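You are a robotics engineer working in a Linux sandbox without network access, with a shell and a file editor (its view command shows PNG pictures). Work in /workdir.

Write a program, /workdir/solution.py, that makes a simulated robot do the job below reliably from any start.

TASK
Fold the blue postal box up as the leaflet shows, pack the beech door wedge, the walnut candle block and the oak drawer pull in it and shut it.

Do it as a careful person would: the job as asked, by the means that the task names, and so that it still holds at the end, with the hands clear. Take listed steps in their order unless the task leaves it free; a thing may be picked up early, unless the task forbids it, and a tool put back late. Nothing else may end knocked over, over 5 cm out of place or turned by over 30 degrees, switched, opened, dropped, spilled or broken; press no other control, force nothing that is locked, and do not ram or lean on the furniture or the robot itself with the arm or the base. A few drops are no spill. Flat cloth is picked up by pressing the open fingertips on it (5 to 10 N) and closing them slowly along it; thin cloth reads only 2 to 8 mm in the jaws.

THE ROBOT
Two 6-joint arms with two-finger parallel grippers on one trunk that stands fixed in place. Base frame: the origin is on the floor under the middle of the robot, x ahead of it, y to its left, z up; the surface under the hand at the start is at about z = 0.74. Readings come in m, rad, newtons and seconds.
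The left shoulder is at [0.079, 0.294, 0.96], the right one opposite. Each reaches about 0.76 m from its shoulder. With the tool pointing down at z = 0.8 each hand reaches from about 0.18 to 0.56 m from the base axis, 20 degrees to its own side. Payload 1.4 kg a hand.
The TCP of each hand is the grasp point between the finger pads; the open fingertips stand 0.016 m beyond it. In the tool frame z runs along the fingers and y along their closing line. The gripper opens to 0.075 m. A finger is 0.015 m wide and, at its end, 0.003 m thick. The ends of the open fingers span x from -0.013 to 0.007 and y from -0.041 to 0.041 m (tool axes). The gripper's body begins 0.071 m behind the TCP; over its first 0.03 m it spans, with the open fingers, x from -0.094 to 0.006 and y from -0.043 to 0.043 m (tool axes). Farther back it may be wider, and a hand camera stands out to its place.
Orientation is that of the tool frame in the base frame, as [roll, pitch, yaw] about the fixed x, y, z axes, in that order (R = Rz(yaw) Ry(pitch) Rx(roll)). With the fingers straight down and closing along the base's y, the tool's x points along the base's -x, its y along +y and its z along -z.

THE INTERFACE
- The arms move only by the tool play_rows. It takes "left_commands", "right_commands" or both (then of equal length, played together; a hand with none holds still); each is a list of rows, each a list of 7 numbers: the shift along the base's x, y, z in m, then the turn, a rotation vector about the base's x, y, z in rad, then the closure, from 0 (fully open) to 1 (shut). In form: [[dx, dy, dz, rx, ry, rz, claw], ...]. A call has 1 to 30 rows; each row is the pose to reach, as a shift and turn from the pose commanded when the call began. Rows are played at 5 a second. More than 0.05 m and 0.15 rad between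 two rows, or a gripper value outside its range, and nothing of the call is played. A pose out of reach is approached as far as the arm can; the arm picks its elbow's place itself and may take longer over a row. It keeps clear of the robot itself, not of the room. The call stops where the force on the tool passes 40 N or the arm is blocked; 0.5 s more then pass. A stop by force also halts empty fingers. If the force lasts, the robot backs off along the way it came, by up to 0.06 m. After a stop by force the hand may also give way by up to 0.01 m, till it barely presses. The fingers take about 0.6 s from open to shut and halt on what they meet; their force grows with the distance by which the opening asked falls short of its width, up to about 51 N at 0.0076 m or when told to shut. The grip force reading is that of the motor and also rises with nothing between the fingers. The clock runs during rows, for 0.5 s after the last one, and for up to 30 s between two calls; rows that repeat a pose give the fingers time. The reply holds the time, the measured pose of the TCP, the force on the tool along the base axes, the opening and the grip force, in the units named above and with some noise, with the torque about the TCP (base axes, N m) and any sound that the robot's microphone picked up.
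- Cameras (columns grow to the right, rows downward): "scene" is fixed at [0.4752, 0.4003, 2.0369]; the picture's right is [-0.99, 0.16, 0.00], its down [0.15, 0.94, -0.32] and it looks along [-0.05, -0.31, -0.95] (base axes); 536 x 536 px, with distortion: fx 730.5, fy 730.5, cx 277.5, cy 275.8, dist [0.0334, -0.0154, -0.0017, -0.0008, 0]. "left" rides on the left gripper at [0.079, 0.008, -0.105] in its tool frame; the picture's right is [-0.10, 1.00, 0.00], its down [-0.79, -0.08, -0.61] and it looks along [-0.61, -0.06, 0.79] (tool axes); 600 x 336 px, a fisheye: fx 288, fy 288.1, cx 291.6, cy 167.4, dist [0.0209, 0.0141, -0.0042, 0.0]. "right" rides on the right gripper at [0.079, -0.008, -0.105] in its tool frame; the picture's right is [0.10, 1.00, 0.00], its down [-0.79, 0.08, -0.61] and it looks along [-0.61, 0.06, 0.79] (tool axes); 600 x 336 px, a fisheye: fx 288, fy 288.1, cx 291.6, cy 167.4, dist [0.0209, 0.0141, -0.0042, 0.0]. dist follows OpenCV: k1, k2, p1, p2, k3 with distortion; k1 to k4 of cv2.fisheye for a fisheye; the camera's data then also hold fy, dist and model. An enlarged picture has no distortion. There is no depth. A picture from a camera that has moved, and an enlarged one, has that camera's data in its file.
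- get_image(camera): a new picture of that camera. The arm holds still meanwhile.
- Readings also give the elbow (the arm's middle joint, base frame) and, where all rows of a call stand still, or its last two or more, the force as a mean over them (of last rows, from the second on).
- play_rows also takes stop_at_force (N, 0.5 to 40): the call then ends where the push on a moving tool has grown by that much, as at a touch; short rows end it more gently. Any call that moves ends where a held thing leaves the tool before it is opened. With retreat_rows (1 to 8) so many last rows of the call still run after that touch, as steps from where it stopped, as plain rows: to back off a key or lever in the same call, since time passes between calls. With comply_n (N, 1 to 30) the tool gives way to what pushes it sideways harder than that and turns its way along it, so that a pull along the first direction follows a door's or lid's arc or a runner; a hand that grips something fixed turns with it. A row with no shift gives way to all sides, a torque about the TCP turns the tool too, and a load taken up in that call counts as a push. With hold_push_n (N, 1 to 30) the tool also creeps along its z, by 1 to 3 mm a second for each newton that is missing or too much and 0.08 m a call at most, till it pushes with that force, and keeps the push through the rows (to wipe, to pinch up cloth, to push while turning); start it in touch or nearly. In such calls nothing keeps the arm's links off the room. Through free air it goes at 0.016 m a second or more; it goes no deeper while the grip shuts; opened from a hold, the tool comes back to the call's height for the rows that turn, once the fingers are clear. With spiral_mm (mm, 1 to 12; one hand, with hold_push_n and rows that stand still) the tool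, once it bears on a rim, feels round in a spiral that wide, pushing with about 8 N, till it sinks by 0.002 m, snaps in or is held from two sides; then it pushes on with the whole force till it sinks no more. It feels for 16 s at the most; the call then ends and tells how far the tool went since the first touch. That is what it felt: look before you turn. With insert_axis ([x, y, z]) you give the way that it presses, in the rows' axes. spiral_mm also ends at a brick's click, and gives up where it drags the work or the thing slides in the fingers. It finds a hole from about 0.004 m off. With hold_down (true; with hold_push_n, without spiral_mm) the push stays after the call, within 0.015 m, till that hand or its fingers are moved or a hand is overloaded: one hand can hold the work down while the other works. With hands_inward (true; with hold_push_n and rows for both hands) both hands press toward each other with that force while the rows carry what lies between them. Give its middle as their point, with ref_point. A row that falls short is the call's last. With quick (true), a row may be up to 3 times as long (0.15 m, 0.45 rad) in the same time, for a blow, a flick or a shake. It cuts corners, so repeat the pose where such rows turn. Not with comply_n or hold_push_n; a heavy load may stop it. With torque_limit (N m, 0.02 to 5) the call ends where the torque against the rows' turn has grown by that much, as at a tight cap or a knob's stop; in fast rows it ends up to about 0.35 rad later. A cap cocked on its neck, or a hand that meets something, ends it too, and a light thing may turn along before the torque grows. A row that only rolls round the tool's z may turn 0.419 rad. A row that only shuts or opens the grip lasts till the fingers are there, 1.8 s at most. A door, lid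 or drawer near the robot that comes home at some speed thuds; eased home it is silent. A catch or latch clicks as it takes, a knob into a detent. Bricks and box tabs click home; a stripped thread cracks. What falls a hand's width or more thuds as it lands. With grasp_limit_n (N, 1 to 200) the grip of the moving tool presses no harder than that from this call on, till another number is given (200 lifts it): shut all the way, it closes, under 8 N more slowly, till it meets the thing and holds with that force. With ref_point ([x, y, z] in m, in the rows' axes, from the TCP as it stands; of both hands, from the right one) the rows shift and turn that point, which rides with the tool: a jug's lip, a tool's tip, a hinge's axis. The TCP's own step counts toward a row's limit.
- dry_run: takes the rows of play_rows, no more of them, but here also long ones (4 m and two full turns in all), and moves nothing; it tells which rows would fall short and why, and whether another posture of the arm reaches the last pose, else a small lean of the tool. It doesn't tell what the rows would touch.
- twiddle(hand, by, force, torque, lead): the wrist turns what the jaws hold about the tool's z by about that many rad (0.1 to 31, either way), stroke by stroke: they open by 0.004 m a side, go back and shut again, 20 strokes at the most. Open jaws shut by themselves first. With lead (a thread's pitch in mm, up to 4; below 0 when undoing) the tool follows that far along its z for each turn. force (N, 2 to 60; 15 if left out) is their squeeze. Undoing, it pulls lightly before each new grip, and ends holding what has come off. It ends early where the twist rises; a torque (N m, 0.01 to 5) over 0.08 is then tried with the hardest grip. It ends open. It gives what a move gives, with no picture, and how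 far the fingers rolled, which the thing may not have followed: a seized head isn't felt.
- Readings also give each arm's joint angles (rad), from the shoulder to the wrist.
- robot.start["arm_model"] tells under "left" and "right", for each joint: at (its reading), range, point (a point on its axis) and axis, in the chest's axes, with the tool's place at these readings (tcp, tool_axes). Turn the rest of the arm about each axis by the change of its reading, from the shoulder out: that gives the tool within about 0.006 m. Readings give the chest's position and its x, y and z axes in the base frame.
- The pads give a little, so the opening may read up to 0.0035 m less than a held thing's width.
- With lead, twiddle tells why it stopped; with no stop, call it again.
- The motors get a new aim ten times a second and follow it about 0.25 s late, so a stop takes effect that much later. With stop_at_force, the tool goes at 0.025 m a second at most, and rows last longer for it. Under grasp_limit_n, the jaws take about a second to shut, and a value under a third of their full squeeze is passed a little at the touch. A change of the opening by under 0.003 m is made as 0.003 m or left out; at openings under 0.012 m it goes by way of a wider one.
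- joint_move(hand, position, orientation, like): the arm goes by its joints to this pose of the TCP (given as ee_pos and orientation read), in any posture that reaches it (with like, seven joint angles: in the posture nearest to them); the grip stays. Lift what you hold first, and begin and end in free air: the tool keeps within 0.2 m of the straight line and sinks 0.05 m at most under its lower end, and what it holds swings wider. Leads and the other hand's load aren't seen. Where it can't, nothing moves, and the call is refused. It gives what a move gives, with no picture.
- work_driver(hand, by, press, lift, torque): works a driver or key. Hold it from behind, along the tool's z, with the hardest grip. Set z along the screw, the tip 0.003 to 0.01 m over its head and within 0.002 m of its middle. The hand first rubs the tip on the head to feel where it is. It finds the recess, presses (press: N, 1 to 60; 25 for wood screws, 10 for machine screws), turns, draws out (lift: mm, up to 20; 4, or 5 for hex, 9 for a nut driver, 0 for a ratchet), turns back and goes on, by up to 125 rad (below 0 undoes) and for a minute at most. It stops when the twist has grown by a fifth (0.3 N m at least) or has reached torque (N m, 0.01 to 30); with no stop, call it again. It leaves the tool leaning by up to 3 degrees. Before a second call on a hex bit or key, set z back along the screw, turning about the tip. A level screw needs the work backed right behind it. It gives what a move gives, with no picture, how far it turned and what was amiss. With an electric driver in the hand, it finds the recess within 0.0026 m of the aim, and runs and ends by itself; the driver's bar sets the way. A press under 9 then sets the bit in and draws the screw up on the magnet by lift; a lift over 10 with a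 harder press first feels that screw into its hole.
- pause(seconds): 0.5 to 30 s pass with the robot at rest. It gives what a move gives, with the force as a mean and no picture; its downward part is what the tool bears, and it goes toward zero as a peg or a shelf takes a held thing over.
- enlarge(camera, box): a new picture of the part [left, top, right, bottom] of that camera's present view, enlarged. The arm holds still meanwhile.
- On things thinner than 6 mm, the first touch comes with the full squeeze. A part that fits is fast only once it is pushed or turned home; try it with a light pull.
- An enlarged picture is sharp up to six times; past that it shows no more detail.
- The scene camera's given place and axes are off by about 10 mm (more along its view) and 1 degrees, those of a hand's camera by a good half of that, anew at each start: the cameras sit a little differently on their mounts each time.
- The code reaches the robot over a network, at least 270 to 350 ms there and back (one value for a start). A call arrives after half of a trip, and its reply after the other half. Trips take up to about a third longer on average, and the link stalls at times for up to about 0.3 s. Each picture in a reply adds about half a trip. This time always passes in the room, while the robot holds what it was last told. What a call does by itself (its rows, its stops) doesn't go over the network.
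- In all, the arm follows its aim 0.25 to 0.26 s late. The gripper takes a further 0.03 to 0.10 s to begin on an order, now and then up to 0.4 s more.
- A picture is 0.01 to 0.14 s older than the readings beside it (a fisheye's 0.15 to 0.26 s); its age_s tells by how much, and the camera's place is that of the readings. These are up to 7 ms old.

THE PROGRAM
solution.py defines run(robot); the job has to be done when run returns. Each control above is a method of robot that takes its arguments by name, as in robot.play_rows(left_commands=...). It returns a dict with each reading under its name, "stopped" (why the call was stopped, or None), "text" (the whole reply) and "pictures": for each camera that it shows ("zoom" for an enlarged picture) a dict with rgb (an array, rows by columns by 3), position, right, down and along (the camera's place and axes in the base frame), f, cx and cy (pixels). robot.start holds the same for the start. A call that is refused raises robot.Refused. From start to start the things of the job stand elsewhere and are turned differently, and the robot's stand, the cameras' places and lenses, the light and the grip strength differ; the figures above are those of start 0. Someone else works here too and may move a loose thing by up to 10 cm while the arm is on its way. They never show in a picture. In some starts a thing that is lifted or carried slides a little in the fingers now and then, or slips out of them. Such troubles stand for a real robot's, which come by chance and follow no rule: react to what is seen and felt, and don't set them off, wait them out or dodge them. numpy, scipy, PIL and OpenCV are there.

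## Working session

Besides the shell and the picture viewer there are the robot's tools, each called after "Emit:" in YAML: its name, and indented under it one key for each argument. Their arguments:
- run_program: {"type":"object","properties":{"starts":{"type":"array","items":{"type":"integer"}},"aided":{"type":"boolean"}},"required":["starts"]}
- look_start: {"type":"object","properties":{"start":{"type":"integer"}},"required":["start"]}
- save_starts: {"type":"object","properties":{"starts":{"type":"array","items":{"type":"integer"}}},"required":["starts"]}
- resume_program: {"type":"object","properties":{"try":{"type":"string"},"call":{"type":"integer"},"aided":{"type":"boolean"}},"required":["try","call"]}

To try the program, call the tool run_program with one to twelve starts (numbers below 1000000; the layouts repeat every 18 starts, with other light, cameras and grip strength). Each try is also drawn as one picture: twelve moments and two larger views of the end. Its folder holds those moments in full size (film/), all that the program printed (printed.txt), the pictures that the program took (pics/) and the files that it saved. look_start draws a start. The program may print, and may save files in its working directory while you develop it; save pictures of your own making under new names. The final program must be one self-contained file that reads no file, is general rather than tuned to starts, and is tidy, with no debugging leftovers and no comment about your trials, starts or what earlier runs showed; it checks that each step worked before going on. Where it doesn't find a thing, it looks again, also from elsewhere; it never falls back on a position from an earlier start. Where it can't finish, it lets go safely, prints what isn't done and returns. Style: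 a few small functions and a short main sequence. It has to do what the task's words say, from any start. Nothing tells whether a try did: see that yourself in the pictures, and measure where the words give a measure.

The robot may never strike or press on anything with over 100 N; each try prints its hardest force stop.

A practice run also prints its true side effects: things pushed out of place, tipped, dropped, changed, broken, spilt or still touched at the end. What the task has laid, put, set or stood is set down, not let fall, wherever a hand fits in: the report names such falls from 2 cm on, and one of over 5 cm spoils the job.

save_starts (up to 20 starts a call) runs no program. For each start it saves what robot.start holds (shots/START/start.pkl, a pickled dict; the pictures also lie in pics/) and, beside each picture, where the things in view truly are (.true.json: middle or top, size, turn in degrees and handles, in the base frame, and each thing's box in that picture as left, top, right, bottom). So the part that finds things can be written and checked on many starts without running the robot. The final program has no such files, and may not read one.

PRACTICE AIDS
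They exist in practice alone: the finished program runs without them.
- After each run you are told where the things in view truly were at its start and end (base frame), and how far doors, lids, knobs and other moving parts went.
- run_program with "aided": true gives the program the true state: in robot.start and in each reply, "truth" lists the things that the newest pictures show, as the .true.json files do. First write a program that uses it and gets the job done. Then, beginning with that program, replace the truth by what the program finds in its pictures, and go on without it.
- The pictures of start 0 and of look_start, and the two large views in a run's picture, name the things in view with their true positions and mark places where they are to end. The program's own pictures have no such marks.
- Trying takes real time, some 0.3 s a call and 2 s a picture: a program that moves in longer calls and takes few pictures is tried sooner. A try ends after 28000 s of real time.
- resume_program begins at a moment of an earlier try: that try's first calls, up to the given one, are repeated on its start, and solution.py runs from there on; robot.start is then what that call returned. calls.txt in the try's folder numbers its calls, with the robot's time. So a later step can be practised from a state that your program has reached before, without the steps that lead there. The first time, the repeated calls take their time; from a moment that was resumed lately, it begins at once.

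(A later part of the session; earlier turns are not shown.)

Emit:
run_program:
  starts: [58,72,77,79,80,81,87,83,84,85,88,74]
  aided: true

```text
start 58: the program ran to its end; ended at 1303 s after 588 calls; force stops 0; side effects: none; picture: runs/085_start58/film.png
truly, at the start (base frame, m): blue postal box middle [0.365, 0.216, 0.741], turned -168.0 degrees; beech door wedge middle [0.561, 0.518, 0.754], turned -9.0 degrees; blue postal box inside top [0.365, 0.215, 0.743], turned -168.0 degrees; walnut candle block middle [0.432, 0.48, 0.754], turned -143.0 degrees; oak drawer pull middle [0.32, 0.482, 0.754], turned -32.0 degrees; blue postal box inner wall middle [0.33, 0.377, 0.741], turned to -0.0 degrees (shut 90.0, open 0.0); blue postal box right lid wing middle [0.311, -0.013, 0.741], turned to 0.0 degrees (shut 90.0, open 0.0); blue postal box wall top middle [0.336, 0.349, 0.741], turned to -0.0 degrees (shut 90.0, open 0.0); blue postal box right back ear middle [0.278, 0.088, 0.741], turned to 0.0 degrees (shut 90.0, open 0.0); blue postal box front wall middle [0.342, 0.321, 0.741], turned to -0.0 degrees (shut 90.0, open 0.0); blue postal box right front ear middle [0.233, 0.298, 0.741], turned to -0.0 degrees (shut 90.0, open 0.0); blue postal box lid middle [0.41, 0.012, 0.741], turned to 0.0 degrees (shut 90.0, open 0.0); blue postal box back wall middle [0.388, 0.112, 0.741], turned to -0.0 degrees (shut 90.0, open 0.0); blue postal box left front ear middle [0.452, 0.345, 0.741], turned to -0.0 degrees (shut 90.0, open 0.0); blue postal box right side middle [0.255, 0.193, 0.741], turned to -0.0 degrees (shut 90.0, open 0.0); blue postal box lid flap middle [0.43, -0.083, 0.741], turned to 0.0 degrees (shut 90.0, open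 0.0)
truly, at the end (base frame, m): blue postal box middle [0.411, 0.061, 0.741], turned -180.0 degrees; blue postal box inside top [0.411, 0.06, 0.743], turned -180.0 degrees; blue postal box wall top middle [0.411, 0.14, 0.793], turned to 81.8 degrees (shut 90.0, open 0.0); blue postal box right front ear middle [0.353, 0.14, 0.767], turned to 89.6 degrees (shut 90.0, open 0.0); blue postal box front wall middle [0.411, 0.143, 0.767], turned to 89.5 degrees (shut 90.0, open 0.0); blue postal box inner wall middle [0.411, 0.136, 0.768], turned to 97.3 degrees (shut 90.0, open 0.0); blue postal box lid flap middle [0.411, 0.131, 0.765], turned to 85.0 degrees (shut 90.0, open 0.0)
truly, parts that move: blue postal box inner wall turns from 90 (shut) to 0 (open) degrees: -0 at the start, -1.6 to 110.3 on the way, 97.3 at the end; blue postal box right lid wing turns from 90 (shut) to 0 (open) degrees: 0 at the start, 0 to 161.3 on the way, 94 at the end; blue postal box wall top turns from 90 (shut) to 0 (open) degrees: -0 at the start, -0.2 to 96.7 on the way, 81.8 at the end; blue postal box right back ear turns from 90 (shut) to 0 (open) degrees: 0 at the start, -3.5 to 157.5 on the way, 89.5 at the end; blue postal box front wall turns from 90 (shut) to 0 (open) degrees: -0 at the start, -0.4 to 90.4 on the way, 89.5 at the end; blue postal box right front ear turns from 90 (shut) to 0 (open) degrees: -0 at the start, -3.5 to 156.4 on the way, 89.6 at the end; blue postal box lid turns from 90 (shut) to 0 (open) degrees: 0 at the start, -0.7 to 94.8 on the way, 94.8 at the end; blue postal box back wall turns from 90 (shut) to 0 (open) degrees: -0 at the start, -0.8 to 90.5 on the way, 87.7 at the end

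start 72: the program ran to its end; ended at 1235 s after 548 calls; force stops 0; side effects: none; picture: runs/085_start72/film.png
truly, at the start (base frame, m): blue postal box middle [0.325, -0.053, 0.741], turned 152.0 degrees; beech door wedge middle [0.636, 0.159, 0.754], turned 133.0 degrees; blue postal box inside top [0.324, -0.055, 0.743], turned 152.0 degrees; walnut candle block middle [0.519, 0.24, 0.754], turned -7.0 degrees; oak drawer pull middle [0.597, -0.02, 0.754], turned 164.0 degrees; blue postal box back wall middle [0.275, -0.148, 0.741], turned to -0.0 degrees (shut 90.0, open 0.0); blue postal box left back ear middle [0.375, -0.2, 0.741], turned to 0.0 degrees (shut 90.0, open 0.0); blue postal box left side middle [0.424, -0.105, 0.741], turned to 0.0 degrees (shut 90.0, open 0.0); blue postal box lid middle [0.228, -0.239, 0.741], turned to 0.0 degrees (shut 90.0, open 0.0); blue postal box right back ear middle [0.176, -0.096, 0.741], turned to 0.0 degrees (shut 90.0, open 0.0); blue postal box left lid wing middle [0.317, -0.289, 0.741], turned to 0.0 degrees (shut 90.0, open 0.0); blue postal box right front ear middle [0.275, 0.094, 0.741], turned to -0.0 degrees (shut 90.0, open 0.0); blue postal box right side middle [0.226, -0.001, 0.741], turned to -0.0 degrees (shut 90.0, open 0.0); blue postal box right lid wing middle [0.137, -0.195, 0.741], turned to 0.0 degrees (shut 90.0, open 0.0); blue postal box inner wall middle [0.401, 0.093, 0.741], turned to -0.0 degrees (shut 90.0, open 0.0); blue postal box wall top middle [0.388, 0.067, 0.741], turned to -0.0 degrees (shut 90.0, open 0.0)
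truly, at the end (base frame, m): blue postal box middle [0.406, 0.044, 0.741], turned 177.0 degrees; blue postal box inside top [0.406, 0.042, 0.743], turned 177.0 degrees; blue postal box right front ear middle [0.354, 0.125, 0.767], turned to 89.6 degrees (shut 90.0, open 0.0); box leaflet middle [0.637, -0.313, 0.873], turned -141.0 degrees; blue postal box wall top middle [0.411, 0.122, 0.793], turned to 80.8 degrees (shut 90.0, open 0.0); blue postal box front wall middle [0.411, 0.126, 0.767], turned to 89.5 degrees (shut 90.0, open 0.0)
truly, parts that move: blue postal box back wall turns from 90 (shut) to 0 (open) degrees: -0 at the start, -1.2 to 90.5 on the way, 87.7 at the end; blue postal box left back ear turns from 90 (shut) to 0 (open) degrees: 0 at the start, -2.5 to 156.7 on the way, 89.5 at the end; blue postal box left side turns from 90 (shut) to 0 (open) degrees: 0 at the start, 0 to 135.7 on the way, 89.7 at the end; blue postal box lid turns from 90 (shut) to 0 (open) degrees: 0 at the start, -0.3 to 94.8 on the way, 94.8 at the end; blue postal box right back ear turns from 90 (shut) to 0 (open) degrees: 0 at the start, -5.4 to 157.1 on the way, 89.5 at the end; blue postal box left lid wing turns from 90 (shut) to 0 (open) degrees: 0 at the start, 0 to 158.6 on the way, 92.5 at the end; blue postal box right front ear turns from 90 (shut) to 0 (open) degrees: -0 at the start, -5.4 to 157.2 on the way, 89.6 at the end; blue postal box right side turns from 90 (shut) to 0 (open) degrees: -0 at the start, -0 to 137.2 on the way, 89.7 at the end

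start 77: the program ran to its end; ended at 1203 s after 551 calls; force stops 0; side effects: none; picture: runs/085_start77/film.png
truly, at the start (base frame, m): blue postal box middle [0.333, 0.192, 0.741], turned 178.0 degrees; beech door wedge middle [0.523, 0.565, 0.754], turned 56.0 degrees; blue postal box inside top [0.333, 0.191, 0.743], turned 178.0 degrees; walnut candle block middle [0.455, 0.423, 0.754], turned -74.0 degrees; oak drawer pull middle [0.282, 0.48, 0.754], turned -125.0 degrees; blue postal box right lid wing middle [0.226, -0.017, 0.741], turned to 0.0 degrees (shut 90.0, open 0.0); blue postal box right back ear middle [0.218, 0.089, 0.741], turned to 0.0 degrees (shut 90.0, open 0.0); blue postal box lid middle [0.327, -0.017, 0.741], turned to 0.0 degrees (shut 90.0, open 0.0); blue postal box back wall middle [0.33, 0.085, 0.741], turned to -0.0 degrees (shut 90.0, open 0.0); blue postal box lid flap middle [0.325, -0.114, 0.741], turned to 0.0 degrees (shut 90.0, open 0.0); blue postal box right side middle [0.221, 0.196, 0.741], turned to -0.0 degrees (shut 90.0, open 0.0); blue postal box left lid wing middle [0.429, -0.023, 0.741], turned to 0.0 degrees (shut 90.0, open 0.0); blue postal box left back ear middle [0.442, 0.082, 0.741], turned to 0.0 degrees (shut 90.0, open 0.0); blue postal box left side middle [0.446, 0.189, 0.741], turned to 0.0 degrees (shut 90.0, open 0.0); blue postal box right front ear middle [0.225, 0.303, 0.741], turned to -0.0 degrees (shut 90.0, open 0.0); blue postal box front wall middle [0.336, 0.3, 0.741], turned to -0.0 degrees (shut 90.0, open 0.0)
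truly, at the end (base frame, m): blue postal box middle [0.382, 0.116, 0.741], turned -174.0 degrees; blue postal box inside top [0.382, 0.114, 0.743], turned -174.0 degrees; blue postal box wall top middle [0.373, 0.194, 0.793], turned to 79.9 degrees (shut 90.0, open 0.0); blue postal box right front ear middle [0.316, 0.187, 0.767], turned to 89.6 degrees (shut 90.0, open 0.0); blue postal box front wall middle [0.373, 0.197, 0.767], turned to 89.5 degrees (shut 90.0, open 0.0); blue postal box inner wall middle [0.374, 0.19, 0.769], turned to 99.2 degrees (shut 90.0, open 0.0); blue postal box lid flap middle [0.374, 0.185, 0.765], turned to 85.0 degrees (shut 90.0, open 0.0); blue postal box left front ear middle [0.43, 0.2, 0.767], turned to 89.6 degrees (shut 90.0, open 0.0); blue postal box right side middle [0.296, 0.106, 0.767], turned to 89.8 degrees (shut 90.0, open 0.0); blue postal box right lid wing middle [0.303, 0.102, 0.769], turned to 94.5 degrees (shut 90.0, open 0.0); blue postal box lid middle [0.383, 0.109, 0.789], turned to 94.8 degrees (shut 90.0, open 0.0)
truly, parts that move: blue postal box right lid wing turns from 90 (shut) to 0 (open) degrees: 0 at the start, 0 to 159.8 on the way, 94.5 at the end; blue postal box right back ear turns from 90 (shut) to 0 (open) degrees: 0 at the start, -8.6 to 157.8 on the way, 89.5 at the end; blue postal box lid turns from 90 (shut) to 0 (open) degrees: 0 at the start, -0.2 to 94.8 on the way, 94.8 at the end; blue postal box back wall turns from 90 (shut) to 0 (open) degrees: -0 at the start, -1.3 to 90.5 on the way, 87.7 at the end; blue postal box lid flap turns from 90 (shut) to 0 (open) degrees: 0 at the start, 0 to 117.4 on the way, 85 at the end; blue postal box right side turns from 90 (shut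) to 0 (open) degrees: -0 at the start, -0 to 138.8 on the way, 89.8 at the end; blue postal box left lid wing turns from 90 (shut) to 0 (open) degrees: 0 at the start, 0 to 158.4 on the way, 92.6 at the end; blue postal box left back ear turns from 90 (shut) to 0 (open) degrees: 0 at the start, -3.1 to 155.5 on the way, 89.6 at the end

start 79: the program ran to its end; ended at 112 s after 83 calls; force stops 0; side effects: none; picture: runs/085_start79/film.png
truly, at the start (base frame, m): blue postal box middle [0.405, -0.182, 0.741], turned 156.0 degrees; beech door wedge middle [0.664, -0.032, 0.754], turned -19.0 degrees; blue postal box inside top [0.404, -0.184, 0.743], turned 156.0 degrees; walnut candle block middle [0.533, 0.073, 0.754], turned -71.0 degrees; oak drawer pull middle [0.362, 0.104, 0.754], turned -23.0 degrees; blue postal box right side middle [0.303, -0.136, 0.741], turned to -0.0 degrees (shut 90.0, open 0.0); blue postal box right back ear middle [0.259, -0.234, 0.741], turned to 0.0 degrees (shut 90.0, open 0.0); blue postal box back wall middle [0.361, -0.28, 0.741], turned to -0.0 degrees (shut 90.0, open 0.0); blue postal box right front ear middle [0.347, -0.038, 0.741], turned to -0.0 degrees (shut 90.0, open 0.0); blue postal box front wall middle [0.449, -0.084, 0.741], turned to -0.0 degrees (shut 90.0, open 0.0); blue postal box right lid wing middle [0.225, -0.334, 0.741], turned to 0.0 degrees (shut 90.0, open 0.0); blue postal box wall top middle [0.461, -0.058, 0.741], turned to -0.0 degrees (shut 90.0, open 0.0); blue postal box lid middle [0.319, -0.373, 0.741], turned to -0.0 degrees (shut 90.0, open 0.0); blue postal box inner wall middle [0.473, -0.032, 0.741], turned to -0.0 degrees (shut 90.0, open 0.0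); blue postal box left side middle [0.507, -0.228, 0.741], turned to -0.0 degrees (shut 90.0, open 0.0); blue postal box left back ear middle [0.463, -0.326, 0.741], turned to 0.0 degrees (shut 90.0, open 0.0)
truly, at the end (base frame, m): blue postal box middle [0.405, -0.182, 0.741], turned 156.0 degrees; beech door wedge middle [0.664, -0.032, 0.754], turned -19.0 degrees; walnut candle block middle [0.533, 0.073, 0.754], turned -71.0 degrees; oak drawer pull middle [0.362, 0.104, 0.754], turned -23.0 degrees; blue postal box lid flap middle [0.279, -0.462, 0.741], turned to 0.0 degrees (shut 90.0, open 0.0); blue postal box right lid wing middle [0.225, -0.334, 0.741], turned to 0.0 degrees (shut 90.0, open 0.0); blue postal box lid middle [0.319, -0.373, 0.741], turned to -0.0 degrees (shut 90.0, open 0.0); blue postal box left lid wing middle [0.41, -0.418, 0.741], turned to 0.0 degrees (shut 90.0, open 0.0); blue postal box right back ear middle [0.259, -0.234, 0.741], turned to 0.0 degrees (shut 90.0, open 0.0)
truly, parts that move: blue postal box right side turns from 90 (shut) to 0 (open) degrees: -0 at the start, -0 to -0 on the way, -0 at the end; blue postal box right back ear turns from 90 (shut) to 0 (open) degrees: 0 at the start, 0 to 0 on the way, 0 at the end; blue postal box back wall turns from 90 (shut) to 0 (open) degrees: -0 at the start, -0 to -0 on the way, -0 at the end; blue postal box right front ear turns from 90 (shut) to 0 (open) degrees: -0 at the start, -0 to -0 on the way, -0 at the end; blue postal box front wall turns from 90 (shut) to 0 (open) degrees: -0 at the start, -0 to -0 on the way, -0 at the end; blue postal box right lid wing turns from 90 (shut) to 0 (open) degrees: 0 at the start, 0 to 0 on the way, 0 at the end;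 blue postal box wall top turns from 90 (shut) to 0 (open) degrees: -0 at the start, -0 to -0 on the way, -0 at the end; blue postal box lid turns from 90 (shut) to 0 (open) degrees: -0 at the start, -0 to -0 on the way, -0 at the end

start 80: the program ran to its end; ended at 2109 s after 961 calls; force stops 2, the hardest at 40 N; side effects: post box flap is still touched; picture: runs/085_start80/film.png
truly, at the start (base frame, m): blue postal box middle [0.375, -0.195, 0.741], turned 119.0 degrees; beech door wedge middle [0.622, -0.089, 0.754], turned -160.0 degrees; blue postal box inside top [0.374, -0.195, 0.743], turned 119.0 degrees; walnut candle block middle [0.384, 0.106, 0.754], turned -102.0 degrees; oak drawer pull middle [0.486, 0.163, 0.754], turned 137.0 degrees; blue postal box left side middle [0.429, -0.293, 0.741], turned to 0.0 degrees (shut 90.0, open 0.0); blue postal box back wall middle [0.281, -0.246, 0.741], turned to -0.0 degrees (shut 90.0, open 0.0); blue postal box left back ear middle [0.336, -0.344, 0.741], turned to 0.0 degrees (shut 90.0, open 0.0); blue postal box front wall middle [0.469, -0.143, 0.741], turned to -0.0 degrees (shut 90.0, open 0.0); blue postal box left front ear middle [0.523, -0.241, 0.741], turned to -0.0 degrees (shut 90.0, open 0.0); blue postal box right side middle [0.321, -0.096, 0.741], turned to 0.0 degrees (shut 90.0, open 0.0); blue postal box right back ear middle [0.227, -0.148, 0.741], turned to 0.0 degrees (shut 90.0, open 0.0); blue postal box lid middle [0.192, -0.296, 0.741], turned to 0.0 degrees (shut 90.0, open 0.0); blue postal box left lid wing middle [0.238, -0.386, 0.741], turned to 0.0 degrees (shut 90.0, open 0.0); blue postal box wall top middle [0.494, -0.129, 0.741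], turned to -0.0 degrees (shut 90.0, open 0.0); blue postal box right front ear middle [0.415, -0.045, 0.741], turned to -0.0 degrees (shut 90.0, open 0.0)
truly, at the end (base frame, m): blue postal box middle [0.423, -0.013, 0.741], turned -170.0 degrees; beech door wedge middle [0.462, -0.005, 0.757], turned 98.0 degrees; blue postal box inside top [0.423, -0.015, 0.743], turned -170.0 degrees; walnut candle block middle [0.414, -0.046, 0.757], turned -171.0 degrees; oak drawer pull middle [0.371, -0.013, 0.757], turned 97.0 degrees; blue postal box right lid wing middle [0.369, -0.177, 0.825], turned to 92.2 degrees (shut 90.0, open 0.0); blue postal box lid middle [0.452, -0.179, 0.813], turned to 58.6 degrees (shut 90.0, open 0.0); blue postal box wall top middle [0.41, 0.064, 0.793], turned to 84.5 degrees (shut 90.0, open 0.0); blue postal box right back ear middle [0.378, -0.097, 0.767], turned to 96.1 degrees (shut 90.0, open 0.0); blue postal box lid flap middle [0.457, -0.21, 0.901], turned to 38.6 degrees (shut 90.0, open 0.0); blue postal box front wall middle [0.409, 0.067, 0.767], turned to 89.5 degrees (shut 90.0, open 0.0); blue postal box inner wall middle [0.41, 0.06, 0.768], turned to 94.6 degrees (shut 90.0, open 0.0); blue postal box right front ear middle [0.353, 0.054, 0.768], turned to 89.6 degrees (shut 90.0, open 0.0); blue postal box left front ear middle [0.465, 0.074, 0.766], turned to 89.6 degrees (shut 90.0, open 0.0); blue postal box back wall middle [0.441, -0.119, 0.743], turned to 3.7 degrees (shut 90.0, open 0.0); blue postal box left back ear middle [0.493, -0.079, 0.766], turned to 93.1 degrees (shut 90.0, open 0.0)
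truly, parts that move: blue postal box left side turns from 90 (shut) to 0 (open) degrees: 0 at the start, 0 to 139.4 on the way, 91 at the end; blue postal box back wall turns from 90 (shut) to 0 (open) degrees: -0 at the start, -5.9 to 20.4 on the way, 3.7 at the end; blue postal box left back ear turns from 90 (shut) to 0 (open) degrees: 0 at the start, -9.9 to 143.2 on the way, 93.1 at the end; blue postal box front wall turns from 90 (shut) to 0 (open) degrees: -0 at the start, -0.4 to 90.5 on the way, 89.5 at the end; blue postal box left front ear turns from 90 (shut) to 0 (open) degrees: -0 at the start, -9.9 to 155.6 on the way, 89.6 at the end; blue postal box right side turns from 90 (shut) to 0 (open) degrees: 0 at the start, 0 to 136.7 on the way, 89 at the end; blue postal box right back ear turns from 90 (shut) to 0 (open) degrees: 0 at the start, -4.4 to 162.3 on the way, 96.1 at the end; blue postal box lid turns from 90 (shut) to 0 (open) degrees: 0 at the start, -0.3 to 126.6 on the way, 58.6 at the end

start 81: the program ran to its end; ended at 1575 s after 748 calls; force stops 0; side effects: none; picture: runs/085_start81/film.png
truly, at the start (base frame, m): blue postal box middle [0.363, -0.183, 0.741], turned -146.0 degrees; beech door wedge middle [0.443, 0.173, 0.754], turned 166.0 degrees; blue postal box inside top [0.364, -0.185, 0.743], turned -146.0 degrees; walnut candle block middle [0.563, -0.005, 0.754], turned -55.0 degrees; oak drawer pull middle [0.343, 0.07, 0.754], turned -169.0 degrees; blue postal box right side middle [0.271, -0.247, 0.741], turned to -0.0 degrees (shut 90.0, open 0.0); blue postal box right front ear middle [0.21, -0.158, 0.741], turned to -0.0 degrees (shut 90.0, open 0.0); blue postal box front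 wall middle [0.303, -0.095, 0.741], turned to -0.0 degrees (shut 90.0, open 0.0); blue postal box wall top middle [0.286, -0.071, 0.741], turned to -0.0 degrees (shut 90.0, open 0.0); blue postal box inner wall middle [0.27, -0.047, 0.741], turned to -0.0 degrees (shut 90.0, open 0.0); blue postal box right back ear middle [0.331, -0.335, 0.741], turned to 0.0 degrees (shut 90.0, open 0.0); blue postal box back wall middle [0.424, -0.272, 0.741], turned to -0.0 degrees (shut 90.0, open 0.0); blue postal box left side middle [0.456, -0.12, 0.741], turned to 0.0 degrees (shut 90.0, open 0.0); blue postal box left front ear middle [0.395, -0.031, 0.741], turned to -0.0 degrees (shut 90.0, open 0.0); blue postal box left back ear middle [0.516, -0.208, 0.741], turned to 0.0 degrees (shut 90.0, open 0.0); blue postal box right lid wing middle [0.4, -0.416, 0.741], turned to 0.0 degrees (shut 90.0, open 0.0)
truly, at the end (base frame, m): blue postal box middle [0.365, -0.12, 0.742], turned -180.0 degrees; beech door wedge middle [0.443, 0.173, 0.754], turned 166.0 degrees; blue postal box inside top [0.365, -0.122, 0.743], turned -180.0 degrees; walnut candle block middle [0.563, -0.005, 0.754], turned -55.0 degrees; oak drawer pull middle [0.343, 0.07, 0.754], turned -169.0 degrees; blue postal box inner wall middle [0.364, -0.02, 0.811], turned to 19.0 degrees (shut 90.0, open 0.0); blue postal box wall top middle [0.364, -0.008, 0.785], turned to 45.6 degrees (shut 90.0, open 0.0); blue postal box left back ear middle [0.427, -0.197, 0.771], turned to 92.2 degrees (shut 90.0, open 0.0); blue postal box back wall middle [0.365, -0.228, 0.741], turned to -0.0 degrees (shut 90.0, open 0.0); blue postal box front wall middle [0.364, -0.023, 0.762], turned to 52.4 degrees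 (shut 90.0, open 0.0); blue postal box right front ear middle [0.3, -0.043, 0.774], turned to 91.3 degrees (shut 90.0, open 0.0); blue postal box left front ear middle [0.425, -0.042, 0.771], turned to 90.6 degrees (shut 90.0, open 0.0); blue postal box right back ear middle [0.299, -0.199, 0.774], turned to 89.6 degrees (shut 90.0, open 0.0); blue postal box lid middle [0.366, -0.33, 0.741], turned to 0.0 degrees (shut 90.0, open 0.0); blue postal box left lid wing middle [0.467, -0.333, 0.742], turned to 0.2 degrees (shut 90.0, open 0.0); blue postal box left side middle [0.455, -0.12, 0.767], turned to 82.2 degrees (shut 90.0, open 0.0)
truly, parts that move: blue postal box right side turns from 90 (shut) to 0 (open) degrees: -0 at the start, -0 to 125.9 on the way, 92 at the end; blue postal box right front ear turns from 90 (shut) to 0 (open) degrees: -0 at the start, -0.4 to 158.3 on the way, 91.3 at the end; blue postal box front wall turns from 90 (shut) to 0 (open) degrees: -0 at the start, -4.2 to 91.5 on the way, 52.4 at the end; blue postal box wall top turns from 90 (shut) to 0 (open) degrees: -0 at the start, -0.2 to 77.3 on the way, 45.6 at the end; blue postal box inner wall turns from 90 (shut) to 0 (open) degrees: -0 at the start, -1.7 to 37.3 on the way, 19 at the end; blue postal box right back ear turns from 90 (shut) to 0 (open) degrees: 0 at the start, 0 to 155.6 on the way, 89.6 at the end; blue postal box back wall turns from 90 (shut) to 0 (open) degrees: -0 at the start, -1.5 to 6.9 on the way, -0 at the end; blue postal box left side turns from 90 (shut) to 0 (open) degrees: 0 at the start, 0 to 137.7 on the way, 82.2 at the end

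start 87: the program ran to its end; ended at 1166 s after 521 calls; force stops 0; side effects: drawer pull on the floor; picture: runs/085_start87/film.png
truly, at the start (base frame, m): blue postal box middle [0.393, -0.14, 0.741], turned 162.0 degrees; beech door wedge middle [0.681, -0.042, 0.754], turned -94.0 degrees; blue postal box inside top [0.392, -0.141, 0.743], turned 162.0 degrees; walnut candle block middle [0.602, 0.124, 0.754], turned -161.0 degrees; oak drawer pull middle [0.5, 0.129, 0.754], turned 30.0 degrees; blue postal box back wall middle [0.359, -0.242, 0.741], turned to -0.0 degrees (shut 90.0, open 0.0); blue postal box left back ear middle [0.466, -0.276, 0.741], turned to 0.0 degrees (shut 90.0, open 0.0); blue postal box right front ear middle [0.32, -0.003, 0.741], turned to -0.0 degrees (shut 90.0, open 0.0); blue postal box lid middle [0.328, -0.339, 0.741], turned to 0.0 degrees (shut 90.0, open 0.0); blue postal box right back ear middle [0.253, -0.206, 0.741], turned to 0.0 degrees (shut 90.0, open 0.0); blue postal box left lid wing middle [0.423, -0.373, 0.741], turned to 0.0 degrees (shut 90.0, open 0.0); blue postal box left side middle [0.499, -0.175, 0.741], turned to 0.0 degrees (shut 90.0, open 0.0); blue postal box inner wall middle [0.444, 0.017, 0.741], turned to -0.0 degrees (shut 90.0, open 0.0); blue postal box right lid wing middle [0.23, -0.31, 0.741], turned to 0.0 degrees (shut 90.0, open 0.0); blue postal box wall top middle [0.435, -0.01, 0.741], turned to -0.0 degrees (shut 90.0, open 0.0); blue postal box right side middle [0.286, -0.105, 0.741], turned to 0.0 degrees (shut 90.0, open 0.0)
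truly, at the end (base frame, m): blue postal box middle [0.307, 0.413, 0.087], turned -16.0 degrees; beech door wedge middle [0.681, -0.042, 0.754], turned -94.0 degrees; blue postal box inside top [0.306, 0.41, 0.087], turned -16.0 degrees; walnut candle block middle [0.602, 0.124, 0.754], turned -161.0 degrees; oak drawer pull middle [0.203, 0.438, 0.011], turned -86.0 degrees
truly, parts that move: blue postal box back wall turns from 90 (shut) to 0 (open) degrees: -0 at the start, -1.2 to 90.5 on the way, 30.9 at the end; blue postal box left back ear turns from 90 (shut) to 0 (open) degrees: 0 at the start, -6 to 157.4 on the way, 91.5 at the end; blue postal box right front ear turns from 90 (shut) to 0 (open) degrees: -0 at the start, -4.9 to 157.6 on the way, 89.6 at the end; blue postal box lid turns from 90 (shut) to 0 (open) degrees: 0 at the start, -2.1 to 9.7 on the way, -2.1 at the end; blue postal box right back ear turns from 90 (shut) to 0 (open) degrees: 0 at the start, -4.9 to 156.3 on the way, 85.6 at the end; blue postal box left lid wing turns from 90 (shut) to 0 (open) degrees: 0 at the start, 0 to 160.1 on the way, 95.5 at the end; blue postal box left side turns from 90 (shut) to 0 (open) degrees: 0 at the start, 0 to 137.5 on the way, 88.7 at the end; blue postal box inner wall turns from 90 (shut) to 0 (open) degrees: -0 at the start, -0 to 112.3 on the way, 98.6 at the end

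start 83: the program ran to its end; ended at 1356 s after 596 calls; force stops 1, the hardest at 40 N; side effects: none; picture: runs/085_start83/film.png
truly, at the start (base frame, m): blue postal box middle [0.445, -0.078, 0.741], turned 125.0 degrees; beech door wedge middle [0.728, 0.017, 0.754], turned 66.0 degrees; blue postal box inside top [0.444, -0.079, 0.743], turned 125.0 degrees; walnut candle block middle [0.68, 0.112, 0.754], turned 52.0 degrees; oak drawer pull middle [0.784, 0.237, 0.754], turned 160.0 degrees; blue postal box right front ear middle [0.47, 0.075, 0.741], turned to -0.0 degrees (shut 90.0, open 0.0); blue postal box right side middle [0.382, 0.015, 0.741], turned to 0.0 degrees (shut 90.0, open 0.0); blue postal box right lid wing middle [0.213, -0.115, 0.741], turned to 0.0 degrees (shut 90.0, open 0.0); blue postal box right back ear middle [0.294, -0.046, 0.741], turned to 0.0 degrees (shut 90.0, open 0.0); blue postal box lid middle [0.273, -0.197, 0.741], turned to 0.0 degrees (shut 90.0, open 0.0); blue postal box back wall middle [0.357, -0.139, 0.741], turned to -0.0 degrees (shut 90.0, open 0.0); blue postal box lid flap middle [0.193, -0.252, 0.741], turned to 0.0 degrees (shut 90.0, open 0.0); blue postal box front wall middle [0.534, -0.017, 0.741], turned to -0.0 degrees (shut 90.0, open 0.0); blue postal box wall top middle [0.558, -0.001, 0.741], turned to -0.0 degrees (shut 90.0, open 0.0); blue postal box left lid wing middle [0.328, -0.282, 0.741], turned to 0.0 degrees (shut 90.0, open 0.0); blue postal box left back ear middle [0.421, -0.231, 0.741], turned to 0.0 degrees (shut 90.0, open 0.0)
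truly, at the end (base frame, m): blue postal box middle [0.388, -0.114, 0.741], turned -173.0 degrees; blue postal box inside top [0.388, -0.116, 0.743], turned -173.0 degrees; blue postal box right back ear middle [0.339, -0.199, 0.767], turned to 89.5 degrees (shut 90.0, open 0.0); blue postal box back wall middle [0.398, -0.196, 0.767], turned to 87.7 degrees (shut 90.0, open 0.0); blue postal box right lid wing middle [0.309, -0.128, 0.769], turned to 95.5 degrees (shut 90.0, open 0.0); blue postal box left back ear middle [0.455, -0.185, 0.767], turned to 89.5 degrees (shut 90.0, open 0.0); blue postal box right side middle [0.302, -0.124, 0.767], turned to 89.7 degrees (shut 90.0, open 0.0); blue postal box lid middle [0.389, -0.121, 0.789], turned to 94.8 degrees (shut 90.0, open 0.0)
truly, parts that move: blue postal box right front ear turns from 90 (shut) to 0 (open) degrees: -0 at the start, -9 to 156.4 on the way, 89.6 at the end; blue postal box right side turns from 90 (shut) to 0 (open) degrees: 0 at the start, 0 to 139 on the way, 89.7 at the end; blue postal box right lid wing turns from 90 (shut) to 0 (open) degrees: 0 at the start, 0 to 161.3 on the way, 95.5 at the end; blue postal box right back ear turns from 90 (shut) to 0 (open) degrees: 0 at the start, -9 to 157.2 on the way, 89.5 at the end; blue postal box lid turns from 90 (shut) to 0 (open) degrees: 0 at the start, -1.2 to 94.8 on the way, 94.8 at the end; blue postal box back wall turns from 90 (shut) to 0 (open) degrees: -0 at the start, -1.3 to 90.5 on the way, 87.7 at the end; blue postal box lid flap turns from 90 (shut) to 0 (open) degrees: 0 at the start, 0 to 106.6 on the way, 85 at the end; blue postal box front wall turns from 90 (shut) to 0 (open) degrees: -0 at the start, -0 to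 90.5 on the way, 89.5 at the end

start 84: the program ran to its end; ended at 1264 s after 586 calls; force stops 0; side effects: none; picture: runs/085_start84/film.png
truly, at the start (base frame, m): blue postal box middle [0.518, -0.247, 0.741], turned 163.0 degrees; beech door wedge middle [0.759, -0.153, 0.754], turned 9.0 degrees; blue postal box inside top [0.518, -0.249, 0.743], turned 163.0 degrees; walnut candle block middle [0.694, -0.04, 0.754], turned -117.0 degrees; oak drawer pull middle [0.542, 0.056, 0.754], turned -92.0 degrees; blue postal box right back ear middle [0.379, -0.316, 0.741], turned to 0.0 degrees (shut 90.0, open 0.0); blue postal box right side middle [0.411, -0.214, 0.741], turned to 0.0 degrees (shut 90.0, open 0.0); blue postal box right lid wing middle [0.358, -0.42, 0.741], turned to 0.0 degrees (shut 90.0, open 0.0); blue postal box right front ear middle [0.443, -0.111, 0.741], turned to -0.0 degrees (shut 90.0, open 0.0); blue postal box back wall middle [0.486, -0.35, 0.741], turned to -0.0 degrees (shut 90.0, open 0.0); blue postal box lid middle [0.456, -0.447, 0.741], turned to 0.0 degrees (shut 90.0, open 0.0); blue postal box front wall middle [0.55, -0.145, 0.741], turned to -0.0 degrees (shut 90.0, open 0.0); blue postal box wall top middle [0.559, -0.117, 0.741], turned to -0.0 degrees (shut 90.0, open 0.0); blue postal box inner wall middle [0.567, -0.09, 0.741], turned to -0.0 degrees (shut 90.0, open 0.0); blue postal box left back ear middle [0.593, -0.383, 0.741], turned to 0.0 degrees (shut 90.0, open 0.0); blue postal box lid flap middle [0.427, -0.54, 0.741], turned to 0.0 degrees (shut 90.0, open 0.0)
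truly, at the end (base frame, m): blue postal box middle [0.398, -0.18, 0.741], turned 154.0 degrees; blue postal box inside top [0.398, -0.182, 0.743], turned 154.0 degrees; blue postal box back wall middle [0.362, -0.254, 0.767], turned to 87.7 degrees (shut 90.0, open 0.0); blue postal box left back ear middle [0.415, -0.276, 0.767], turned to 89.5 degrees (shut 90.0, open 0.0); blue postal box right back ear middle [0.311, -0.225, 0.767], turned to 89.5 degrees (shut 90.0, open 0.0); blue postal box lid middle [0.395, -0.187, 0.789], turned to 94.8 degrees (shut 90.0, open 0.0); blue postal box left lid wing middle [0.469, -0.22, 0.769], turned to 93.7 degrees (shut 90.0, open 0.0); blue postal box right lid wing middle [0.322, -0.148, 0.769], turned to 88.8 degrees (shut 90.0, open 0.0); blue postal box left side middle [0.476, -0.219, 0.767], turned to 89.7 degrees (shut 90.0, open 0.0); blue postal box right side middle [0.321, -0.142, 0.767], turned to 89.8 degrees (shut 90.0, open 0.0)
truly, parts that move: blue postal box right back ear turns from 90 (shut) to 0 (open) degrees: 0 at the start, -0.4 to 156.7 on the way, 89.5 at the end; blue postal box right side turns from 90 (shut) to 0 (open) degrees: 0 at the start, 0 to 134.3 on the way, 89.8 at the end; blue postal box right lid wing turns from 90 (shut) to 0 (open) degrees: 0 at the start, 0 to 152.4 on the way, 88.8 at the end; blue postal box right front ear turns from 90 (shut) to 0 (open) degrees: -0 at the start, -0.6 to 156.8 on the way, 89.6 at the end; blue postal box back wall turns from 90 (shut) to 0 (open) degrees: -0 at the start, -1.3 to 90.6 on the way, 87.7 at the end; blue postal box lid turns from 90 (shut) to 0 (open) degrees: 0 at the start, -0.4 to 94.8 on the way, 94.8 at the end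; blue postal box front wall turns from 90 (shut) to 0 (open) degrees: -0 at the start, -2.1 to 91.1 on the way, 89.5 at the end; blue postal box wall top turns from 90 (shut) to 0 (open) degrees: -0 at the start, -0.2 to 97.4 on the way, 81.3 at the end

start 85: the program ran to its end; ended at 1578 s after 708 calls; force stops 1, the hardest at 40 N; side effects: none; picture: runs/085_start85/film.png
truly, at the start (base frame, m): blue postal box middle [0.347, -0.127, 0.741], turned 121.0 degrees; beech door wedge middle [0.519, 0.201, 0.754], turned 113.0 degrees; blue postal box inside top [0.345, -0.128, 0.743], turned 121.0 degrees; walnut candle block middle [0.481, 0.086, 0.754], turned -85.0 degrees; oak drawer pull middle [0.661, 0.005, 0.754], turned -148.0 degrees; blue postal box left side middle [0.404, -0.224, 0.741], turned to 0.0 degrees (shut 90.0, open 0.0); blue postal box back wall middle [0.254, -0.182, 0.741], turned to -0.0 degrees (shut 90.0, open 0.0); blue postal box left back ear middle [0.312, -0.278, 0.741], turned to 0.0 degrees (shut 90.0, open 0.0); blue postal box front wall middle [0.439, -0.072, 0.741], turned to -0.0 degrees (shut 90.0, open 0.0); blue postal box left front ear middle [0.496, -0.169, 0.741], turned to -0.0 degrees (shut 90.0, open 0.0); blue postal box right side middle [0.29, -0.03, 0.741], turned to 0.0 degrees (shut 90.0, open 0.0); blue postal box wall top middle [0.464, -0.058, 0.741], turned to -0.0 degrees (shut 90.0, open 0.0); blue postal box right back ear middle [0.198, -0.085, 0.741], turned to 0.0 degrees (shut 90.0, open 0.0); blue postal box inner wall middle [0.489, -0.043, 0.741], turned to -0.0 degrees (shut 90.0, open 0.0); blue postal box lid middle [0.167, -0.233, 0.741], turned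 to 0.0 degrees (shut 90.0, open 0.0); blue postal box right front ear middle [0.382, 0.024, 0.741], turned to -0.0 degrees (shut 90.0, open 0.0)
truly, at the end (base frame, m): blue postal box middle [0.339, -0.029, 0.742], turned 147.0 degrees; beech door wedge middle [0.519, 0.201, 0.754], turned 113.0 degrees; blue postal box inside top [0.338, -0.03, 0.743], turned 147.0 degrees; walnut candle block middle [0.481, 0.086, 0.754], turned -85.0 degrees; oak drawer pull middle [0.661, 0.005, 0.754], turned -148.0 degrees; blue postal box inner wall middle [0.386, 0.045, 0.795], turned to 71.3 degrees (shut 90.0, open 0.0); blue postal box wall top middle [0.399, 0.066, 0.785], turned to 41.1 degrees (shut 90.0, open 0.0); blue postal box front wall middle [0.391, 0.053, 0.762], turned to 52.4 degrees (shut 90.0, open 0.0); blue postal box lid middle [0.226, -0.205, 0.741], turned to 0.1 degrees (shut 90.0, open 0.0); blue postal box left back ear middle [0.349, -0.128, 0.771], turned to 90.6 degrees (shut 90.0, open 0.0); blue postal box back wall middle [0.281, -0.119, 0.742], turned to -0.2 degrees (shut 90.0, open 0.0); blue postal box left front ear middle [0.433, 0.006, 0.771], turned to 86.9 degrees (shut 90.0, open 0.0); blue postal box right front ear middle [0.331, 0.07, 0.77], turned to 88.0 degrees (shut 90.0, open 0.0); blue postal box left lid wing middle [0.31, -0.263, 0.742], turned to 0.4 degrees (shut 90.0, open 0.0); blue postal box right back ear middle [0.246, -0.062, 0.77], turned to 90.9 degrees (shut 90.0, open 0.0); blue postal box left side middle [0.414, -0.077, 0.767], turned to 82.3 degrees (shut 90.0, open 0.0)
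truly, parts that move: blue postal box left side turns from 90 (shut) to 0 (open) degrees: 0 at the start, 0 to 137.1 on the way, 82.3 at the end; blue postal box back wall turns from 90 (shut) to 0 (open) degrees: -0 at the start, -6 to 3.9 on the way, -0.2 at the end; blue postal box left back ear turns from 90 (shut) to 0 (open) degrees: 0 at the start, -5.2 to 155.7 on the way, 90.6 at the end; blue postal box front wall turns from 90 (shut) to 0 (open) degrees: -0 at the start, -2.2 to 91.5 on the way, 52.4 at the end; blue postal box left front ear turns from 90 (shut) to 0 (open) degrees: -0 at the start, -5.3 to 150.1 on the way, 86.9 at the end; blue postal box right side turns from 90 (shut) to 0 (open) degrees: 0 at the start, 0 to 140 on the way, 88.1 at the end; blue postal box wall top turns from 90 (shut) to 0 (open) degrees: -0 at the start, -0.3 to 82.2 on the way, 41.1 at the end; blue postal box right back ear turns from 90 (shut) to 0 (open) degrees: 0 at the start, -11.2 to 157.3 on the way, 90.9 at the end

start 88: the program ran to its end; ended at 1307 s after 585 calls; force stops 2, the hardest at 40 N; side effects: none; picture: runs/085_start88/film.png
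truly, at the start (base frame, m): blue postal box middle [0.416, -0.118, 0.741], turned 143.0 degrees; beech door wedge middle [0.653, -0.133, 0.754], turned -117.0 degrees; blue postal box inside top [0.415, -0.119, 0.743], turned 143.0 degrees; walnut candle block middle [0.668, 0.026, 0.754], turned 0.0 degrees; oak drawer pull middle [0.567, 0.131, 0.754], turned -4.0 degrees; blue postal box right front ear middle [0.392, 0.035, 0.741], turned to -0.0 degrees (shut 90.0, open 0.0); blue postal box right side middle [0.327, -0.05, 0.741], turned to 0.0 degrees (shut 90.0, open 0.0); blue postal box right back ear middle [0.262, -0.135, 0.741], turned to 0.0 degrees (shut 90.0, open 0.0); blue postal box back wall middle [0.351, -0.203, 0.741], turned to -0.0 degrees (shut 90.0, open 0.0); blue postal box right lid wing middle [0.206, -0.225, 0.741], turned to 0.0 degrees (shut 90.0, open 0.0); blue postal box lid middle [0.289, -0.284, 0.741], turned to 0.0 degrees (shut 90.0, open 0.0); blue postal box front wall middle [0.481, -0.033, 0.741], turned to -0.0 degrees (shut 90.0, open 0.0); blue postal box wall top middle [0.499, -0.01, 0.741], turned to -0.0 degrees (shut 90.0, open 0.0); blue postal box inner wall middle [0.516, 0.013, 0.741], turned to -0.0 degrees (shut 90.0, open 0.0); blue postal box left back ear middle [0.44, -0.271, 0.741], turned to 0.0 degrees (shut 90.0, open 0.0); blue postal box left lid wing middle [0.368, -0.349, 0.741], turned to 0.0 degrees (shut 90.0, open 0.0)
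truly, at the end (base frame, m): blue postal box middle [0.487, -0.114, 0.741], turned 175.0 degrees; blue postal box inside top [0.487, -0.116, 0.743], turned 175.0 degrees; blue postal box right back ear middle [0.423, -0.188, 0.767], turned to 89.5 degrees (shut 90.0, open 0.0); blue postal box back wall middle [0.48, -0.197, 0.767], turned to 87.7 degrees (shut 90.0, open 0.0)
truly, parts that move: blue postal box right front ear turns from 90 (shut) to 0 (open) degrees: -0 at the start, -5.4 to 143.1 on the way, 89.6 at the end; blue postal box right side turns from 90 (shut) to 0 (open) degrees: 0 at the start, 0 to 137.2 on the way, 89.8 at the end; blue postal box right back ear turns from 90 (shut) to 0 (open) degrees: 0 at the start, -5.3 to 156.2 on the way, 89.5 at the end; blue postal box back wall turns from 90 (shut) to 0 (open) degrees: -0 at the start, -1.4 to 90.5 on the way, 87.7 at the end; blue postal box right lid wing turns from 90 (shut) to 0 (open) degrees: 0 at the start, 0 to 153.6 on the way, 90.4 at the end; blue postal box lid turns from 90 (shut) to 0 (open) degrees: 0 at the start, -0.4 to 94.8 on the way, 94.8 at the end; blue postal box front wall turns from 90 (shut) to 0 (open) degrees: -0 at the start, -2.3 to 91.1 on the way, 89.5 at the end; blue postal box wall top turns from 90 (shut) to 0 (open) degrees: -0 at the start, -0.2 to 96.7 on the way, 81.2 at the end

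start 74: the program ran to its end; ended at 127 s after 97 calls; force stops 0; side effects: none; picture: runs/085_start74/film.png
truly, at the start (base frame, m): blue postal box middle [0.459, -0.03, 0.741], turned 140.0 degrees; beech door wedge middle [0.726, -0.023, 0.754], turned -10.0 degrees; blue postal box inside top [0.458, -0.031, 0.743], turned 140.0 degrees; walnut candle block middle [0.742, 0.121, 0.754], turned -53.0 degrees; oak drawer pull middle [0.644, 0.191, 0.754], turned -111.0 degrees; blue postal box right back ear middle [0.304, -0.038, 0.741], turned to 0.0 degrees (shut 90.0, open 0.0); blue postal box back wall middle [0.389, -0.111, 0.741], turned to -0.0 degrees (shut 90.0, open 0.0); blue postal box right lid wing middle [0.244, -0.126, 0.741], turned to 0.0 degrees (shut 90.0, open 0.0); blue postal box lid middle [0.323, -0.189, 0.741], turned to 0.0 degrees (shut 90.0, open 0.0); blue postal box right front ear middle [0.443, 0.125, 0.741], turned to -0.0 degrees (shut 90.0, open 0.0); blue postal box right side middle [0.373, 0.043, 0.741], turned to 0.0 degrees (shut 90.0, open 0.0); blue postal box left back ear middle [0.475, -0.183, 0.741], turned to 0.0 degrees (shut 90.0, open 0.0); blue postal box lid flap middle [0.26, -0.263, 0.741], turned to 0.0 degrees (shut 90.0, open 0.0); blue postal box left lid wing middle [0.398, -0.257, 0.741], turned to 0.0 degrees (shut 90.0, open 0.0); blue postal box front wall middle [0.528, 0.052, 0.741], turned to -0.0 degrees (shut 90.0, open 0.0); blue postal box wall top middle [0.547, 0.074, 0.741], turned to -0.0 degrees (shut 90.0, open 0.0)
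truly, at the end (base frame, m): blue postal box middle [0.459, -0.03, 0.741], turned 140.0 degrees; beech door wedge middle [0.726, -0.023, 0.754], turned -10.0 degrees; blue postal box inside top [0.458, -0.031, 0.743], turned 140.0 degrees; walnut candle block middle [0.742, 0.121, 0.754], turned -53.0 degrees; oak drawer pull middle [0.644, 0.191, 0.754], turned -111.0 degrees; blue postal box lid flap middle [0.26, -0.263, 0.741], turned to 0.0 degrees (shut 90.0, open 0.0); blue postal box left lid wing middle [0.398, -0.257, 0.741], turned to 0.0 degrees (shut 90.0, open 0.0); blue postal box lid middle [0.323, -0.189, 0.741], turned to 0.0 degrees (shut 90.0, open 0.0); blue postal box right lid wing middle [0.244, -0.126, 0.741], turned to 0.0 degrees (shut 90.0, open 0.0); blue postal box left back ear middle [0.475, -0.183, 0.741], turned to 0.0 degrees (shut 90.0, open 0.0)
truly, parts that move: blue postal box right back ear turns from 90 (shut) to 0 (open) degrees: 0 at the start, 0 to 0 on the way, 0 at the end; blue postal box back wall turns from 90 (shut) to 0 (open) degrees: -0 at the start, -0 to -0 on the way, -0 at the end; blue postal box right lid wing turns from 90 (shut) to 0 (open) degrees: 0 at the start, 0 to 0 on the way, 0 at the end; blue postal box lid turns from 90 (shut) to 0 (open) degrees: 0 at the start, 0 to 0 on the way, 0 at the end; blue postal box right front ear turns from 90 (shut) to 0 (open) degrees: -0 at the start, -0 to -0 on the way, -0 at the end; blue postal box right side turns from 90 (shut) to 0 (open) degrees: 0 at the start, 0 to 0 on the way, 0 at the end; blue postal box left back ear turns from 90 (shut) to 0 (open) degrees: 0 at the start, 0 to 0 on the way, 0 at the end; blue postal box lid flap turns from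 90 (shut) to 0 (open) degrees: 0 at the start, 0 to 0 on the way, 0 at the end
```

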